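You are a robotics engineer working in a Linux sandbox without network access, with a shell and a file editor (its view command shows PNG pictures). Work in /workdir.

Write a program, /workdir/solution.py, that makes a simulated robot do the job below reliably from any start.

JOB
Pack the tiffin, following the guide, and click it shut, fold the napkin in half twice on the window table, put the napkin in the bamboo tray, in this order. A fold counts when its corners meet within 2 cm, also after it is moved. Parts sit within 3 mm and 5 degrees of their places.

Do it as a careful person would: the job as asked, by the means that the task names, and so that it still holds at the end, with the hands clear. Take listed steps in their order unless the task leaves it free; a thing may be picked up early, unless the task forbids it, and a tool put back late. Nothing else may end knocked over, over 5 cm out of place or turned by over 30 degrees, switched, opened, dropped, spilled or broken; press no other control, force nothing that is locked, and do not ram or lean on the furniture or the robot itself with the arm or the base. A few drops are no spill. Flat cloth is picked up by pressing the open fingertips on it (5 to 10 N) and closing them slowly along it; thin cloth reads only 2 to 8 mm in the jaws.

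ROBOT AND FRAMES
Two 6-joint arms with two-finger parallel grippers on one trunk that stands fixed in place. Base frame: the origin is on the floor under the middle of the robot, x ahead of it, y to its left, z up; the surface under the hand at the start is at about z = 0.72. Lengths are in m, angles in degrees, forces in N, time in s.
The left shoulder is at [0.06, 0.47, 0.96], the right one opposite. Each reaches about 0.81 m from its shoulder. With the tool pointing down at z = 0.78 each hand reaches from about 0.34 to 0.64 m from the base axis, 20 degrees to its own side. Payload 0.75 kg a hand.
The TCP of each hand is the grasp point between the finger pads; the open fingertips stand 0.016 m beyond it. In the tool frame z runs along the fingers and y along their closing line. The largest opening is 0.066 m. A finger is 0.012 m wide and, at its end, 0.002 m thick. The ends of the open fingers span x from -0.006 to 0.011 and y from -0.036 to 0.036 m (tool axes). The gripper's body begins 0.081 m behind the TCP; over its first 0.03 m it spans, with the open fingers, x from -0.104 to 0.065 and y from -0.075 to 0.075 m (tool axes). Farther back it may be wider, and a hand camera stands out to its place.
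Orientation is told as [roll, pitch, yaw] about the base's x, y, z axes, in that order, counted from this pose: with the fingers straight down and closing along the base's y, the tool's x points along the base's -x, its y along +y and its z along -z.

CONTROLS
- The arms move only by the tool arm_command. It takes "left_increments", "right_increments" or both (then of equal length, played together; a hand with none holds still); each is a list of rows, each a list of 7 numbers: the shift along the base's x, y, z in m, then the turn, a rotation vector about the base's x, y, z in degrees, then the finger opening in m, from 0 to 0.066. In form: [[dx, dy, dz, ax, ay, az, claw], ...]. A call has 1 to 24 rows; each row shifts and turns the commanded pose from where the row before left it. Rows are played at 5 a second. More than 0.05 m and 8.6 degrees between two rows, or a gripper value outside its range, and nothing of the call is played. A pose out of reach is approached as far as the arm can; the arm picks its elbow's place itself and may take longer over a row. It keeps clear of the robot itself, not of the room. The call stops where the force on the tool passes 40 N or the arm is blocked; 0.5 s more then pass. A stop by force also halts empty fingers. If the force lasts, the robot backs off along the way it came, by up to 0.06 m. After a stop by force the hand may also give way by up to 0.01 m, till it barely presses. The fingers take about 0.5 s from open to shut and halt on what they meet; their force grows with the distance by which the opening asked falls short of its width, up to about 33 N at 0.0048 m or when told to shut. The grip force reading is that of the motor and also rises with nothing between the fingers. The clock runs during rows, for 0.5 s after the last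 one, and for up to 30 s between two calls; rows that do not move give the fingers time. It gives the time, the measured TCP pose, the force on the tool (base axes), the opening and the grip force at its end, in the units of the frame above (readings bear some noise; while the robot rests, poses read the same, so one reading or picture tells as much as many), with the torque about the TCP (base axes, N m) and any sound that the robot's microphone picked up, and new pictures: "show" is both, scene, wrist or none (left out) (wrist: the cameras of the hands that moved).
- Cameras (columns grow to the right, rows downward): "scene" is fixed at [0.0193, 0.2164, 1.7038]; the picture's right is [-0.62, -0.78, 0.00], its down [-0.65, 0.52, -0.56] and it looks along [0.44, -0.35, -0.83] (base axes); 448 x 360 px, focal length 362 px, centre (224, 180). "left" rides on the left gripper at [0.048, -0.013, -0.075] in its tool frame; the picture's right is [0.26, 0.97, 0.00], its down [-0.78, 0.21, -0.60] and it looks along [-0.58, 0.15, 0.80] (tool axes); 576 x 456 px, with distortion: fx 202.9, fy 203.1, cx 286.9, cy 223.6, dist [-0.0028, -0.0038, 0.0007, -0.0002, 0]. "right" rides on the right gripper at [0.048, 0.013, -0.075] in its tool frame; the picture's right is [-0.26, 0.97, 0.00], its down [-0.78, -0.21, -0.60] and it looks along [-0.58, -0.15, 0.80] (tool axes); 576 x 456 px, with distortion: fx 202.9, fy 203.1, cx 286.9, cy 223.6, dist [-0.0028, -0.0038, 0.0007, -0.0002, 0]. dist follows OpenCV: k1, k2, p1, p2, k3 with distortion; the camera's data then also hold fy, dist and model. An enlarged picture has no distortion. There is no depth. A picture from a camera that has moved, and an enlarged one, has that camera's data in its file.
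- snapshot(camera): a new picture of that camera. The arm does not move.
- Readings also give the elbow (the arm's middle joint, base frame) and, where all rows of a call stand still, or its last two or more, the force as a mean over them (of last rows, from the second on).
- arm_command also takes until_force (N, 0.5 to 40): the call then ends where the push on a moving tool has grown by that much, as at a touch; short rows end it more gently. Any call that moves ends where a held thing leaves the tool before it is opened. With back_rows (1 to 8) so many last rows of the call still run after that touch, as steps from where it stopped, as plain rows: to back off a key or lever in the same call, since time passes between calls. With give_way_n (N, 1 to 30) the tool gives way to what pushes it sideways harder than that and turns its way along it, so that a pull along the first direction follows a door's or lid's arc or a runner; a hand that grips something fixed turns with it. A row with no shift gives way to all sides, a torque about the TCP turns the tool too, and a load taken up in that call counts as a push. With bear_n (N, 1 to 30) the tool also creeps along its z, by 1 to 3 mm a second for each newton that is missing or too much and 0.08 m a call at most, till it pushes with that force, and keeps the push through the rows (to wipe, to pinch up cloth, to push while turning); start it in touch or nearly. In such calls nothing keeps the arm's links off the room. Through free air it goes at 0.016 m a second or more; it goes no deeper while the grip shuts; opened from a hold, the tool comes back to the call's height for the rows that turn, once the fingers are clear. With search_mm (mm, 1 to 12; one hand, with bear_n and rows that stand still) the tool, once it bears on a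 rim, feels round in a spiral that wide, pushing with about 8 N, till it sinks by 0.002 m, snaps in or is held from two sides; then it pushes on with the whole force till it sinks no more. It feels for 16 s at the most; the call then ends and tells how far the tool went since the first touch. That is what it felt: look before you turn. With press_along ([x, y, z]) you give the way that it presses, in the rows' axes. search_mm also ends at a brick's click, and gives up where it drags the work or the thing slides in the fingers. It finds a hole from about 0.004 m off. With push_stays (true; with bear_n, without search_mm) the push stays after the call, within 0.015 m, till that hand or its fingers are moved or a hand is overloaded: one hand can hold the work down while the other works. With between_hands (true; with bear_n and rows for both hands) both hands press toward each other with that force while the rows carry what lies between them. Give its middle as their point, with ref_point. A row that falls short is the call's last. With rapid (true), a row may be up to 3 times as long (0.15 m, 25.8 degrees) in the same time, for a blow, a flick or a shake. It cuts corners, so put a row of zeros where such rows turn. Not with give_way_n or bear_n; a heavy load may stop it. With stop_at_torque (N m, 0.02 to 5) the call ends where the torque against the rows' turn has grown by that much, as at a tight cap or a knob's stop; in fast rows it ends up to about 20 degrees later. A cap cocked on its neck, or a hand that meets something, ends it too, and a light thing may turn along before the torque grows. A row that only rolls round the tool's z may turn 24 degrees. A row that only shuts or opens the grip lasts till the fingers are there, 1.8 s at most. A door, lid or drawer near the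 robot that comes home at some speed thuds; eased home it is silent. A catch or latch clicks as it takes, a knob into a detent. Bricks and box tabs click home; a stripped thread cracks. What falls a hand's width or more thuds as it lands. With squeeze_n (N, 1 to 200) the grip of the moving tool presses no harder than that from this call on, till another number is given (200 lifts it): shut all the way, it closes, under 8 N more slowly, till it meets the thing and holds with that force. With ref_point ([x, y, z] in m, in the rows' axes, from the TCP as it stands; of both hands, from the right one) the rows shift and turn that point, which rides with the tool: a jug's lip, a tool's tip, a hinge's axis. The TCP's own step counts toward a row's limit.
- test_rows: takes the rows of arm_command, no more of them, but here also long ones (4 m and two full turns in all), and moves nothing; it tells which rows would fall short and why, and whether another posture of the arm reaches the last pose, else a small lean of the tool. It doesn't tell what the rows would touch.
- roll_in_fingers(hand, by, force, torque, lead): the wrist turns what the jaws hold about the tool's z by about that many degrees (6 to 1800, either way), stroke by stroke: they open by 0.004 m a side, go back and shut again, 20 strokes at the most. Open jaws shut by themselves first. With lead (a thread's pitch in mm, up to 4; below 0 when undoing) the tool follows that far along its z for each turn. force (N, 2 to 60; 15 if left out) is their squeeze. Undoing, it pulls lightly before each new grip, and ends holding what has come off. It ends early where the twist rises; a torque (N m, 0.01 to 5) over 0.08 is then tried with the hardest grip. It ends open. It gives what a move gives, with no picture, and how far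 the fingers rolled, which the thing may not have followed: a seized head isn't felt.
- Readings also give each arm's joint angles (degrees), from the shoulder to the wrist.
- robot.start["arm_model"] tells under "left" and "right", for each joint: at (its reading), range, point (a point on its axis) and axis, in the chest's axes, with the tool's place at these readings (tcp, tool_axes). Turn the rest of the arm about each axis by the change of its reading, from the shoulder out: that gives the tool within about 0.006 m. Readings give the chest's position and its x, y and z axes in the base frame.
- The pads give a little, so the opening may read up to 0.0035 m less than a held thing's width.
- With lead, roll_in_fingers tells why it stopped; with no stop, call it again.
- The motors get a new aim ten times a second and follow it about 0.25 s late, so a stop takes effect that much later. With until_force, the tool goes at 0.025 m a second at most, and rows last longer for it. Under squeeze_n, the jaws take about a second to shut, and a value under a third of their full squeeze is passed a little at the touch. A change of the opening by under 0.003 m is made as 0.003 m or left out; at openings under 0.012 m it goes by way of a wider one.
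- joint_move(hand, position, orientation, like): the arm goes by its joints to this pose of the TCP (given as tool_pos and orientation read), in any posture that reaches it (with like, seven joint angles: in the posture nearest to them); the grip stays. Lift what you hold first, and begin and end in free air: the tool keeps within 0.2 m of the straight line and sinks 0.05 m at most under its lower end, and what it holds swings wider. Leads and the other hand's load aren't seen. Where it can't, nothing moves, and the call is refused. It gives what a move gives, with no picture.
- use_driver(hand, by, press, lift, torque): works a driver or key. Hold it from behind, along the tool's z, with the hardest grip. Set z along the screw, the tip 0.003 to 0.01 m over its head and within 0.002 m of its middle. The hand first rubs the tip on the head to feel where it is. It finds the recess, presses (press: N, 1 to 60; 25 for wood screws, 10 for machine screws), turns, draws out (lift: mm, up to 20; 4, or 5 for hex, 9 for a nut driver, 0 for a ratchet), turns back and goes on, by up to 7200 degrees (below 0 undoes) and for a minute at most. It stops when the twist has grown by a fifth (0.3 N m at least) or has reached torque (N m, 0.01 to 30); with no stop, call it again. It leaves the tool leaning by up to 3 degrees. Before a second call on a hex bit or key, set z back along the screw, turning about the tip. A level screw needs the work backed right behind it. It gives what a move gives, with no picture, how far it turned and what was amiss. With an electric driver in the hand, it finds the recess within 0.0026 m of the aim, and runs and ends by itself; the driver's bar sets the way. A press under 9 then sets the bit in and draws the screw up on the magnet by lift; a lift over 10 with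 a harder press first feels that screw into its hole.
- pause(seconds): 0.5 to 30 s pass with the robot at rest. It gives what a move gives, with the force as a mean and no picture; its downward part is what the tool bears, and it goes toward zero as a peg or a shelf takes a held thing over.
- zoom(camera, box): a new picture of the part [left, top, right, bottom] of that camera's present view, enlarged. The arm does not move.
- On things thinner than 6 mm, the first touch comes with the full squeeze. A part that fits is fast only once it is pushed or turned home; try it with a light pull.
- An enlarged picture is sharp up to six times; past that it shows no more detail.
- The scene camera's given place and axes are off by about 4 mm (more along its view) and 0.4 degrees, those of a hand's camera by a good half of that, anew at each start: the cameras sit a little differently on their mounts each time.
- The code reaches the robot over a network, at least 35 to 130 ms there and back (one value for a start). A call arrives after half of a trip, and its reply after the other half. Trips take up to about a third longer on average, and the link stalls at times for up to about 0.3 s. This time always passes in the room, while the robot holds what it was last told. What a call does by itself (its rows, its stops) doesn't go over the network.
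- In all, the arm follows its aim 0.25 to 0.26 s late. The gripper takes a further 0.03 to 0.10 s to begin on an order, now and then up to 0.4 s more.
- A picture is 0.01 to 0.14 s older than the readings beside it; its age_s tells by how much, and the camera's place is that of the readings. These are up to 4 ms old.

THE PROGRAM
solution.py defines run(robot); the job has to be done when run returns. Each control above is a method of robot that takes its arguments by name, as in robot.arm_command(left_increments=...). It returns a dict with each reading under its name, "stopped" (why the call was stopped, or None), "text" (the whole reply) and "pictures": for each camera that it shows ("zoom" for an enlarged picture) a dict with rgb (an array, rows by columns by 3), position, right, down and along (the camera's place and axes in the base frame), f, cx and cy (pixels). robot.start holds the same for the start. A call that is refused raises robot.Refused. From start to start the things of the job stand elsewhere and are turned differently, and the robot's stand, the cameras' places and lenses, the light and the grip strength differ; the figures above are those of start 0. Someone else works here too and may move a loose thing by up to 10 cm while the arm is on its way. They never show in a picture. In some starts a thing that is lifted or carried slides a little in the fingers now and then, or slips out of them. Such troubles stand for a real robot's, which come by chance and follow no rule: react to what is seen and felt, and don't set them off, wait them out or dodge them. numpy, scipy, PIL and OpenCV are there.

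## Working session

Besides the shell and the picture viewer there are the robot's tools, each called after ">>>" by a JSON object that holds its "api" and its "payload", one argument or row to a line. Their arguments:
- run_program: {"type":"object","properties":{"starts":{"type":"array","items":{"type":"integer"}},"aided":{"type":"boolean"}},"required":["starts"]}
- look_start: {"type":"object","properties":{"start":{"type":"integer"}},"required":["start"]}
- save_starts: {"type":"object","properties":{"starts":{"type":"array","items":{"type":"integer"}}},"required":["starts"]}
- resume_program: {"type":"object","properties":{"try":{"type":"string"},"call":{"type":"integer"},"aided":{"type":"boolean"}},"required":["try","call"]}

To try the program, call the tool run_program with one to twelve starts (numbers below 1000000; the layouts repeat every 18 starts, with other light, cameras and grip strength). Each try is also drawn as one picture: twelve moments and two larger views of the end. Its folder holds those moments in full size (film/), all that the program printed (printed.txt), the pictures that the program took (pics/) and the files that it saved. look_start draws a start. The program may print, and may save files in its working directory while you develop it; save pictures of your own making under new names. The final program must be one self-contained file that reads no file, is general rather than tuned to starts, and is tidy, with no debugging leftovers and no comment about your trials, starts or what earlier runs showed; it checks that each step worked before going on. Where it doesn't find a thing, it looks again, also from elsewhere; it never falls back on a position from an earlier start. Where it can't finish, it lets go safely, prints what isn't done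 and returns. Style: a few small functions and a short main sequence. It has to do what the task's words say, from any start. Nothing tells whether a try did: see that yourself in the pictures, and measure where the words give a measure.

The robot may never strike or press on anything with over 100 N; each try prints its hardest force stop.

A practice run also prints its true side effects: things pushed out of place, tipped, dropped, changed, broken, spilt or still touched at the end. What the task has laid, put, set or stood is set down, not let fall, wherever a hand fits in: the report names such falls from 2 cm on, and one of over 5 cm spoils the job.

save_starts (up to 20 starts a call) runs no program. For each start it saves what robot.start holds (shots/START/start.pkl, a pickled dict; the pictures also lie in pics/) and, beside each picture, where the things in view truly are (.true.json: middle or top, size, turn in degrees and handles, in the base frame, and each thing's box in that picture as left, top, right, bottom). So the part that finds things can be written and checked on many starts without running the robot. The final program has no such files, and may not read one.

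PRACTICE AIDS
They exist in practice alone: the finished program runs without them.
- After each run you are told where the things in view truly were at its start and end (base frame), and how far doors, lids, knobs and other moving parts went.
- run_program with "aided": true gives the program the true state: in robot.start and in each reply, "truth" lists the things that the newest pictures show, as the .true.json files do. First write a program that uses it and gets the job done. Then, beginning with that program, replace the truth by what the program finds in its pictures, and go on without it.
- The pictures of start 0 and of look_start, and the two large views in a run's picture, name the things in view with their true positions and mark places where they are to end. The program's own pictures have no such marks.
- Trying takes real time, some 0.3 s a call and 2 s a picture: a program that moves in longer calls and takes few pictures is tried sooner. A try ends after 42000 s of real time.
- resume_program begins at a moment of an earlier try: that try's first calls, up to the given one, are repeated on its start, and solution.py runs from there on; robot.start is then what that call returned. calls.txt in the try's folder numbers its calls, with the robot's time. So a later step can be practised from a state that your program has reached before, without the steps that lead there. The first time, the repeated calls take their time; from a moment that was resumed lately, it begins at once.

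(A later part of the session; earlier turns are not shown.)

```bash
cd /workdir && wc -l src/* t_*.py && cat build.sh && cat src/10_head.py src/20_arm.py
```

```text
   81 src/10_head.py
  191 src/20_arm.py
  140 src/30_view.py
  116 src/40_calib.py
  201 src/50_things.py
   30 src/55_survey.py
  344 src/60_tiffin.py
  224 src/70_napkin.py
   34 t_collect.py
   71 t_common.py
   62 t_nap.py
   50 t_naph.py
   34 t_tif.py
 1578 total
#!/bin/bash
# usage: build.sh [tail]   (default: src/90_main.py)
cd /workdir; cat src/[1-8]*.py > lib.py; cat lib.py ${1:-src/90_main.py} > solution.py; python3 -m py_compile solution.py
"""Pack the tiffin, fold the napkin twice and lay it in the bamboo tray."""
import re
from collections import namedtuple
from itertools import product

import cv2
import numpy as np
from scipy.ndimage import map_coordinates
from scipy.optimize import least_squares
from scipy.spatial import cKDTree
from scipy.spatial.transform import Rotation

TABLE_Z, BOARD_Z, TRAY_FLOOR = 0.720, 0.729, 0.733
BOARD_HALF = np.array([0.165, 0.300])
OPEN = 0.066
TIP = np.array([0.004, 0.0, 0.016])            # the fingertips' middle, in tool axes
UP = np.array([0.0, 0.0, 1.0])
DOWN_POSE = np.diag([-1.0, 1.0, -1.0])


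class Trouble(Exception):
    """A step that cannot be finished."""


class Mishap(Trouble):
    """Something went wrong, and the step may be tried again."""


# ---------------------------------------------------------------- geometry

def turn(vector):
    return Rotation.from_rotvec(vector).as_matrix()


def turn_between(a, b):
    """The rotation vector, in base axes, that takes orientation a to b."""
    return Rotation.from_matrix(b @ a.T).as_rotvec()


def heading(angle):
    return np.array([np.cos(angle), np.sin(angle), 0.0])


def bearing(vector):
    return np.arctan2(vector[1], vector[0])


def wrap(angle, period=2 * np.pi):
    return (angle + period / 2) % period - period / 2


def unit(v):
    return v / np.linalg.norm(v, axis=-1, keepdims=True)


def limited(vector, most):
    return vector * most / max(most, np.linalg.norm(vector))


def at(point, z):
    return np.array([point[0], point[1], z])


def gap(a, b):
    """The distance between two points on the plan."""
    return float(np.hypot(a[0] - b[0], a[1] - b[1]))


def leaning(lean, toward):
    """The turn that swings a hand's fingertips by an angle toward a bearing."""
    return turn(lean * np.cross(heading(toward), UP))


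def hand_pose(yaw, lean=0.0, toward=0.0):
    """Fingers down, turned by yaw, and then leant."""
    return leaning(lean, toward) @ turn(yaw * UP) @ DOWN_POSE


def tip_pose(tip, rot):
    """The pose of the TCP that puts the fingertips at tip."""
    return tip - rot @ TIP, rot

# ---------------------------------------------------------------- arms

class Arm:
    """One arm. Poses are true ones: the readings corrected by the calibrated joint offsets."""
    JOINTS = [0, 1, 3, 4, 5, 6]
    FRICTION = np.radians([0.27, 0.60, 0.42, 0.12, 0.18, 0.22])   # command lead that starts a joint

    def __init__(self, robot, side):
        self.robot, self.side = robot, side
        model, chest = robot.start["arm_model"][side], np.array(robot.start["chest position"])
        self.zero = np.radians(model["at"])[self.JOINTS]
        self.limits = np.radians(model["range"])[self.JOINTS]
        self.points = np.array(model["point"])[self.JOINTS] + chest
        self.axes = unit(np.array(model["axis"])[self.JOINTS])
        self.tcp = np.array(model["tcp"]) + chest
        self.tool = Rotation.from_matrix(np.transpose(model["tool_axes"])).as_matrix()
        self.shoulder = self.points[1]
        self.offsets, self.mount, self.lead = np.zeros(6), np.zeros(6), np.zeros(6)
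        self.opening = OPEN
        self.read(robot.start)

    def forward(self, q):
        """Tool position, orientation and Jacobian at joint angles q."""
        rot, shift, axes, points = np.eye(3), np.zeros(3), [], []
        for axis, point, step in zip(self.axes, self.points, turn(self.axes * (q - self.zero)[:, None])):
            axes.append(rot @ axis)
            points.append(rot @ point + shift)
            shift, rot = rot @ (point - step @ point) + shift, rot @ step
        pos = rot @ self.tcp + shift
        return pos, rot @ self.tool, np.hstack([np.cross(axes, pos - points), axes]).T

    def inverse(self, pos, rot, q):
        for _ in range(30):
            p, r, jac = self.forward(q)
            error = np.r_[pos - p, turn_between(r, rot)]
            if np.abs(error).max() < 2e-5:
                return q
            step = np.linalg.solve(jac.T @ jac + 1e-5 * np.eye(6), jac.T @ error)
            q = q + step / max(1.0, np.abs(step).max() / 0.4)
        return None

    def read(self, reply):
        self.reply = reply
        rot = Rotation.from_euler("xyz", reply[f"{self.side}_orientation"], degrees=True).as_matrix()
        q = np.radians(reply[f"{self.side}_joint angles"])[self.JOINTS]
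        pos, model_rot, jac = self.forward(q)
        error = np.r_[reply[f"{self.side}_tool_pos"] - pos, turn_between(model_rot, rot @ DOWN_POSE)]
        weight = np.array([1, 1, 1, 0.1, 0.1, 0.1])
        self.q = q + np.linalg.lstsq(np.vstack([jac * weight[:, None], 0.1 * np.eye(6)]),
                                     np.r_[error * weight, np.zeros(6)], rcond=None)[0]
        self.width, self.squeeze = reply[f"{self.side}_width"], reply[f"{self.side}_grip_force"]
        self.force = np.array(reply[f"{self.side}_ft_force"])

    @property
    def pos(self):
        return self.forward(self.q + self.offsets)[0]

    @property
    def rot(self):
        return self.forward(self.q + self.offsets)[1]

    @property
    def tip(self):
        """The middle between the fingertips."""
        return self.pos + self.rot @ TIP

    def trace(self, poses, q=None):
        """Joint readings along a list of poses, or None if the arm cannot follow them."""
        path = [(self.q if q is None else q) + self.offsets]
        for pos, rot in poses:
            path.append(self.inverse(pos, rot, path[-1]))
            if path[-1] is None or (np.abs(path[-1] - self.limits.T) < 0.03).any():
                return None
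        return np.array(path[1:]) - self.offsets

    def line(self, pos, rot, step=0.03):
        """Poses on the straight way from here to a pose; the wrist rolls the way that its range allows."""
        p, r = self.pos, self.rot
        goal = self.posture(pos, rot)
        roll = 0.0 if goal is None else (goal - self.q - self.offsets)[5] * (self.axes[5] @ self.tool[:, 2])
        spin = turn_between(r @ turn(roll * UP), rot)
        angle = np.linalg.norm(spin + roll * r[:, 2]) if abs(roll) < 0.3 else np.linalg.norm(spin) + abs(roll)
        count = int(max(np.linalg.norm(pos - p) / step, angle / np.radians(7))) + 1
        return [(p + (pos - p) * k, turn(spin * k) @ r @ turn(roll * k * UP)) for k in np.arange(1, count + 1) / count]

    def posture(self, pos, rot, margin=0.03):
        """The joint angles, elbow up, that reach a pose with this much to spare; or None."""
        q = np.array([0.0, 0.3, 1.5, 0.0, 1.2, 0.0])
        q[0] = self.axes[0, 2] * bearing(pos - 0.2 * rot[:, 2] - self.shoulder)
        _, near, jac = self.forward(q)
        q[5] = turn_between(near, rot) @ jac[3:, 5]
        q = self.inverse(pos, rot, q)
        if q is None:
            return None
        q[5] = wrap(q[5])
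        inside = (q > self.limits[:, 0] + margin).all() and (q < self.limits[:, 1] - margin).all()
        return q if inside else None

    def reaching(self, tip, rot, toward=None):
        """The pose with the fingertips at tip, leant from rot toward a bearing no more than the reach asks."""
        toward = bearing(tip - self.shoulder) if toward is None else toward
        for lean in np.arange(0, 1.0, 0.04):
            pose = tip_pose(tip, leaning(lean, toward) @ rot)
            q = self.posture(*pose, margin=0.1)
            if q is not None and q[2] > 0.7:
                return pose
        return tip_pose(tip, rot)

    def rows(self, path):
        """Increments along a joint path, each joint led by its friction; and the last aim."""
        last, rows = self.q, []
        pos, rot, _ = self.forward(last + self.lead)
        for q in path:
            self.lead = np.clip(self.lead + 8 * (q - last), -self.FRICTION, self.FRICTION)
            p, r, _ = self.forward(q + self.lead)
            shift, spin = limited(p - pos, 0.049), limited(turn_between(rot, r), 0.148)
            rows.append([*shift, *np.degrees(spin), self.opening])
            last, pos, rot = q, pos + shift, turn(spin) @ rot
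        return rows, last + self.lead

    def follow(self, poses, **options):
        return follow({self: poses}, **options)

    def move(self, pos, rot=None, step=0.03, within=None, **options):
        """Go straight to a pose; with `within`, correct until the TCP is that near."""
        rot = self.rot if rot is None else rot
        self.follow(self.line(pos, rot, step), **options)
        for _ in range(6 if within else 0):
            if np.linalg.norm(self.pos - pos) < within:
                break
            self.follow(self.line(pos, rot, step))
        return self.reply

    def grip(self, opening, rows=1, **options):
        """Take the fingers to an opening in so many rows."""
        start, self.opening = min(self.width, OPEN), opening
        return play({self: [[0] * 6 + [w] for w in np.linspace(start, opening, rows + 1)[1:]]}, **options)


def play(rows, **options):
    """Play the rows of one arm, or of both at once; "short" tells after which row an arm fell short."""
    arms = list(rows)
    for first in range(0, len(rows[arms[0]]), 24):
        increments = {f"{arm.side}_increments": rows[arm][first:first + 24] for arm in arms}
        reply = arms[0].robot.arm_command(**increments, **options)
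        short = re.search(r"out of reach.*?row (\d+)", reply["text"])
        reply["short"] = short and first + int(short[1])
        if reply["stopped"] or short:
            break
    for arm in arms:
        arm.read(reply)
    return reply


def follow(poses, **options):
    """Take one arm, or both in step, through closely spaced poses."""
    plans = {}
    for arm, way in poses.items():
        path = arm.trace(way)
        if path is None:
            raise Mishap(f"the {arm.side} arm cannot reach {np.round(way[-1][0], 3)}")
        plans[arm] = arm.rows(path)
    reply = play({arm: rows for arm, (rows, _) in plans.items()}, **options)
    for arm, (_, aim) in plans.items():
        arm.lead = np.clip(aim - arm.q, -1.3 * arm.FRICTION, 1.3 * arm.FRICTION) * (not reply["stopped"] and not reply["short"])
    if reply["stopped"]:
        raise Mishap(reply["stopped"])
    if reply["short"] and reply["short"] < len(way):
        return follow({arm: way[reply["short"]:] for arm, way in poses.items()}, **options)
    return reply


def sweep(ways, step=0.02):
    """Take one arm, or both in step, through poses that may lie far apart."""
    last, poses = [(arm.pos, arm.rot) for arm in ways], {arm: [] for arm in ways}
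    for goals in zip(*ways.values()):
        legs = [(pos, rot, goal[0] - pos, turn_between(rot, goal[1])) for (pos, rot), goal in zip(last, goals)]
        count = 1 + int(max(max(np.linalg.norm(shift) / step, np.linalg.norm(spin) / 0.11) for *_, shift, spin in legs))
        for arm, (pos, rot, shift, spin) in zip(ways, legs):
            poses[arm] += [(pos + shift * k, turn(spin * k) @ rot) for k in np.arange(1, count + 1) / count]
        last = goals
    return follow(poses)


def settle(goals, within=0.002):
    """Bring one hand, or both, to rest at poses."""
    for _ in range(5):
        sweep({arm: [goal] for arm, goal in goals.items()})
        if all(np.linalg.norm(arm.pos - pos) < within for arm, (pos, _) in goals.items()):
            break
```

```bash
cd /workdir && cat src/30_view.py src/40_calib.py
```

```text
# ---------------------------------------------------------------- pictures

# One finger in tool axes, y counted outward from the jaw's face: its outline, and the
# three straight edges that the hand camera sees against the room.
FINGER_PARTS = ([(0.009, 0, 0.016), (-0.001, 0, 0.016), (0.009, 0.002, 0.016),
                 (-0.023, 0.004, -0.055), (0.019, 0.003, -0.036), (0.019, 0.021, -0.036)],
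                [(0.026, 0.003, -0.041), (0.026, 0.028, -0.041), (-0.021, 0.004, -0.05), (0.026, 0.006, -0.06),
                 (0.026, 0.028, -0.06), (-0.018, 0.005, -0.078), (0.018, 0.028, -0.074)])
FINGER_EDGES = np.array([[(-0.0011, -0.0006, 0.0144), (-0.0209, 0.0045, -0.0447)],
                         [(0.0087, -0.0003, 0.0153), (-0.0005, -0.0007, 0.0144)],
                         [(0.0083, 0.0018, 0.0155), (0.0170, 0.0168, -0.0247)]])


def finger_points(points, side, width):
    return (np.asarray(points) + [0, width / 2, 0]) * [1, side, 1]


class View:
    """A picture without distortion, and the true place of its camera."""

    def __init__(self, picture, arm=None):
        self.f, self.middle = picture["f"], np.array([picture["cx"], picture["cy"]]) - 0.5
        rgb = np.asarray(picture["rgb"], np.float32)
        if picture.get("dist") is not None:
            lens = [np.array([[self.f, 0, self.middle[0]], [0, fy, self.middle[1]], [0, 0, 1]])
                    for fy in (picture.get("fy", self.f), self.f)]
            rgb = cv2.undistort(rgb, lens[0], np.array(picture["dist"], float), None, lens[1])
        self.rgb = cv2.GaussianBlur(rgb, (0, 0), 0.7)
        self.pos = np.array(picture["position"], float)
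        self.rot = Rotation.from_matrix(np.transpose([picture[k] for k in ("right", "down", "along")])).as_matrix()
        self.free = np.zeros(rgb.shape[:2], np.float32)
        self.free[3:-3, 3:-3] = 1
        self.layers = np.dstack([self.tints(), 0.5 * self.warmth(), 0.25 * np.log(self.light() + 20)])
        self.arm = arm
        if arm:
            self.q, self.width = arm.q, arm.width
            pos, rot, _ = arm.forward(self.q)
            self.seat = (self.pos - pos) @ rot, rot.T @ self.rot
            self.place(arm.offsets, arm.mount)
            for side in (-1, 1):
                for part in FINGER_PARTS:
                    self.hide(self.from_tool(finger_points(part, side, self.width)), self.f / 50)

    def place(self, offsets, mount):
        self.tcp, self.tool, _ = self.arm.forward(self.q + offsets)
        self.pos = self.tcp + self.tool @ (self.seat[0] + mount[:3])
        self.rot = self.tool @ turn(mount[3:]) @ self.seat[1]

    def from_tool(self, points):
        return self.tcp + points @ self.tool.T

    def project(self, points):
        local = (points - self.pos) @ self.rot
        return self.f * local[..., :2] / np.maximum(local[..., 2:], 1e-3) + self.middle

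    def ground(self, pixels, z):
        """Where the rays of these pixels meet the level z."""
        flat = (np.asarray(pixels) - self.middle) / self.f
        rays = np.concatenate([flat, np.ones_like(flat[..., :1])], -1) @ self.rot.T
        return self.pos + rays * (z - self.pos[2]) / np.minimum(rays[..., 2:], -1e-3)

    def hide(self, points, margin=0):
        """Mark what lies behind the hull of these points as not seen."""
        hull = cv2.convexHull(np.int32(np.clip(self.project(points), -3000, 3000)))
        cv2.fillConvexPoly(self.free, hull, 0)
        cv2.polylines(self.free, [hull], True, 0, 1 + int(2 * margin))

    def light(self):
        return self.rgb.mean(2)

    def warmth(self):
        """From about -0.3 (the board) over 0 (steel) and 0.4 (wood) to 0.7 (a laddoo)."""
        return (self.rgb[..., 0] - self.rgb[..., 2]) / (self.rgb[..., 0] + self.rgb[..., 2] + 10)

    def tints(self):
        """Red against blue and green against both, in units of the light around."""
        red, green, blue = np.moveaxis(self.rgb, 2, 0)
        around = cv2.blur(self.light(), (31, 31)) + 30
        return np.dstack([(red - blue) / around, (2 * green - red - blue) / around])


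def look(arm):
    """A new view from a hand's camera."""
    return View(arm.robot.snapshot(camera=arm.side)["pictures"][arm.side], arm)


def overview(robot, centre, half):
    """An enlarged view from the scene camera of what lies this near to a point."""
    scene = View(robot.start["pictures"]["scene"])
    pixels = scene.project(centre + half * np.array([heading(a) for a in np.arange(8) * np.pi / 4]))
    size = scene.rgb.shape[1::-1]
    box = [*np.clip(pixels.min(0), 0, size), *np.clip(pixels.max(0), 0, size)]
    return View(robot.zoom(camera="scene", box=[float(side) for side in box])["pictures"]["zoom"])


def sample(image, pixels):
    """An image's values at pixels of any shape; zero outside it."""
    if image.ndim == 3:
        return np.stack([sample(image[..., k], pixels) for k in range(image.shape[2])], -1)
    return map_coordinates(image, [pixels[..., 1], pixels[..., 0]], order=1)


def normals(pixels, inside):
    """Unit normals of a convex outline in a picture, pointing away from a pixel inside."""
    along = np.gradient(pixels, axis=0)
    across = unit(along[:, ::-1] * [1, -1] + 1e-9)
    return across * np.sign(((pixels - inside) * across).sum(1, keepdims=True))


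def find_edges(image, pixels, outward, reach, least):
    """The steepest step within reach of each pixel along its normal, and whether it is clear.

    A grey image has to rise outward; in an image of several layers any change counts.
    """
    steps = np.arange(-reach - 1.5, reach + 1.6, 0.5)
    profile = sample(image, pixels[:, None] + outward[:, None] * steps[:, None])
    rise = profile[:, 4:] - profile[:, :-4]
    if rise.ndim == 3:
        rise = np.linalg.norm(rise, axis=2)
    best, rows = rise[:, 1:-1].argmax(1) + 1, np.arange(len(pixels))
    before, peak, after = rise[rows, best - 1], rise[rows, best], rise[rows, best + 1]
    shift = steps[best + 2] + 0.25 * (after - before) / np.maximum(2 * peak - before - after, 1e-6)
    clear = (peak > least) & (peak >= np.maximum(before, after))
    return pixels + outward * np.where(clear, shift, 0)[:, None], clear


def finger_marks(view, reach):
    """Points on the fingers' edges in tool axes, the pixels that show them, and their normals."""
    points, found, across, light = [], [], [], view.light()
    for side in (-1, 1):
        inside = view.project(view.from_tool(finger_points((0.002, 0.003, -0.005), side, view.width)))
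        for (a, b), count in zip(FINGER_EDGES, (10, 4, 10)):
            edge = finger_points(a + (b - a) * np.linspace(0.2, 0.8, count)[:, None], side, view.width)
            pixels = view.project(view.from_tool(edge))
            outward = normals(pixels, inside)
            pixels, clear = find_edges(np.sqrt(light), pixels, outward, reach, 1.0)
            points.append(edge[clear]), found.append(pixels[clear]), across.append(outward[clear])
    return np.vstack(points), np.vstack(found), np.vstack(across)


# ---------------------------------------------------------------- calibration

class Plan:
    """A grid on the table; pictures are laid on it as seen from above."""

    def __init__(self, centre, half, cell):
        half = np.broadcast_to(half, 2)
        self.cell = cell
        self.xy = np.stack(np.meshgrid(*[c + np.arange(-h, h, cell) for c, h in zip(centre, half)], indexing="ij"), -1)

    def lay(self, view, image, z):
        """An image on this grid at level z, and where the view really sees it."""
        pixels = np.float32(view.project(np.dstack([self.xy, np.broadcast_to(z, self.xy.shape[:2])])))
        return [cv2.remap(np.float32(layer), pixels, None, cv2.INTER_LINEAR) for layer in (image, view.free)]

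    def stencil(self, half, yaw=0.0):
        """Coordinates along and across a heading, on a patch of this grid."""
        steps = np.arange(-int(half / self.cell), int(half / self.cell) + 1) * self.cell
        x, y = np.meshgrid(steps, steps, indexing="ij")
        return x * np.cos(yaw) + y * np.sin(yaw), y * np.cos(yaw) - x * np.sin(yaw)

    def best(self, score):
        index = np.unravel_index(score.argmax(), score.shape)
        return self.xy[index], float(score[index])


def mean_under(image, shape):
    return cv2.filter2D(np.float32(image), -1, np.float32(shape / np.abs(shape).sum()), borderType=cv2.BORDER_CONSTANT)


def find_board(view):
    """The board's x, y and turn, to a centimetre or so, or None."""
    plan, found = Plan((0.5, -0.3), (0.45, 0.8), 0.005), []
    warmth, seen = plan.lay(view, view.warmth(), BOARD_Z)
    blue = seen * (warmth < -0.12)
    for yaw in np.radians(np.arange(-30, 31, 2)):
        along, across = plan.stencil(0.4, yaw)
        beyond = np.maximum(np.abs(along) - BOARD_HALF[0], np.abs(across) - BOARD_HALF[1])
        score = mean_under(blue - 0.2 * seen * (warmth > 0.1), beyond < 0) - mean_under(blue, (beyond > 0) & (beyond < 0.04))
        xy, value = plan.best(score)
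        found.append((value, *xy, yaw))
    return np.array(max(found)[1:]) if max(found)[0] > 0.1 else None


def on_board(board, points):
    return points @ turn(board[2] * UP).T + at(board, 0)


def board_marks(view, board, reach):
    """Points on the board's outline in its own axes, the pixels that show them, and their normals."""
    points, found, across = [], [], []
    warmth, tint, inside = view.warmth(), view.tints()[..., 0], view.project(at(board, BOARD_Z))
    camera = (view.pos - at(board, 0)) @ turn(board[2] * UP)
    for axis, side in ((0, -1), (0, 1), (1, -1), (1, 1)):
        along = np.arange(0.01 - BOARD_HALF[1 - axis], BOARD_HALF[1 - axis], 0.008)
        edge = np.full((len(along), 3), TABLE_Z if side * camera[axis] > BOARD_HALF[axis] else BOARD_Z)
        edge[:, axis], edge[:, 1 - axis] = side * BOARD_HALF[axis], along
        pixels = view.project(on_board(board, edge))
        outward = normals(pixels, inside)
        pixels, clear = find_edges(np.clip(warmth, -0.15, 0.15) if reach > 8 else tint, pixels, outward, reach, 0.1)
        for step in (-5, -3, 3, 5):
            beside = pixels + step * outward
            clear &= (np.sign(step) * sample(warmth, beside) > 0.04) & (sample(view.free, beside) > 0.5)
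        points.append(edge[clear]), found.append(pixels[clear]), across.append(outward[clear])
    return np.vstack(points), np.vstack(found), np.vstack(across)


def disc(radius):
    return cv2.getStructuringElement(cv2.MORPH_ELLIPSE, (2 * int(radius) + 1,) * 2)


def check_marks(view):
    """The pixels of the middles of the napkin's red checks."""
    plan = Plan((0.42, 0.1), 0.27, 0.001)
    rgb, seen = plan.lay(view, view.rgb, TABLE_Z)
    tone = cv2.GaussianBlur((rgb @ [1, -2, 1]) / (rgb.sum(2) + 20), (0, 0), 4)
    clear = cv2.erode(np.uint8(seen > 0.5), disc(11), borderValue=0) > 0
    i, j = np.nonzero(clear & (tone == cv2.dilate(tone, disc(10))) & (tone > np.maximum(0.08, cv2.erode(tone, disc(16)) + 0.06)))
    sides = np.array([[tone[i + 2, j], tone[i, j + 2]], [tone[i - 2, j], tone[i, j - 2]]])
    points = np.c_[plan.xy[i, j] + 0.001 * ((sides[0] - sides[1]) / (2 * tone[i, j] - sides.sum(0))).T, np.full(len(i), TABLE_Z)]
    return view.project(points[np.linalg.norm(points - view.pos, axis=1) < 2 * (view.pos[2] - TABLE_Z)])


def calibrate(views, board, reaches=(30, 20, 12, 6, 3, 3)):
    """Fit the arms' joint offsets, their cameras' mounts and the board's place to these views.

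    They show the board's edges and the fingers; some also show the same checks of the napkin.
    """
    arms = list(dict.fromkeys(view.arm for view in views))
    spread = np.r_[0.02, 0.02, 0.05, np.tile(np.r_[np.radians([1.5, 1.5, 1.5, 3, 3, 3]), [0.002] * 6], len(arms))]
    x = np.r_[board, *[np.r_[arm.offsets, arm.mount] for arm in arms]]
    first, readings = np.r_[board, np.zeros(len(x) - 3)], [view.arm.forward(view.q)[0] for view in views]

    def place(x):
        for arm, values in zip(arms, x[3:].reshape(-1, 2, 6)):
            arm.offsets, arm.mount = values
        for view in views:
            view.place(view.arm.offsets, view.arm.mount)
        return np.vstack([view.ground(pixels, TABLE_Z + 0.001)[:, :2] for view, pixels in zip(views, checks)])

    def misfit(x):
        spots = place(x)
        misses = [(spots[pairs[:, 0]] - spots[pairs[:, 1]]).ravel() / 0.005]
        for view, (rim, fingers) in zip(views, marks):
            for points, (_, pixels, outward) in ((on_board(x[:3], rim[0]), rim), (view.from_tool(fingers[0]), fingers)):
                misses.append(((view.project(points) - pixels) * outward).sum(1))
        miss, strays = np.concatenate(misses), np.ravel([view.tcp for view in views]) - np.ravel(readings)
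        return np.r_[(x - first) / spread, strays / 0.006, miss / (1 + (8 * miss / reach) ** 2) ** 0.25]

    for reach in reaches:
        checks = [check_marks(view) if reach < 8 and len(arms) > 1 else np.zeros((0, 2)) for view in views]
        pairs = cKDTree(place(x)).query_pairs(0.012, output_type="ndarray")
        marks = [(board_marks(view, x[:3], reach), finger_marks(view, min(reach, 12))) for view in views]
        x = least_squares(misfit, x, x_scale=spread, max_nfev=12).x
    return x[:3], sum(len(rim[0]) for rim, _ in marks), float(np.median(np.abs(misfit(x))))
```

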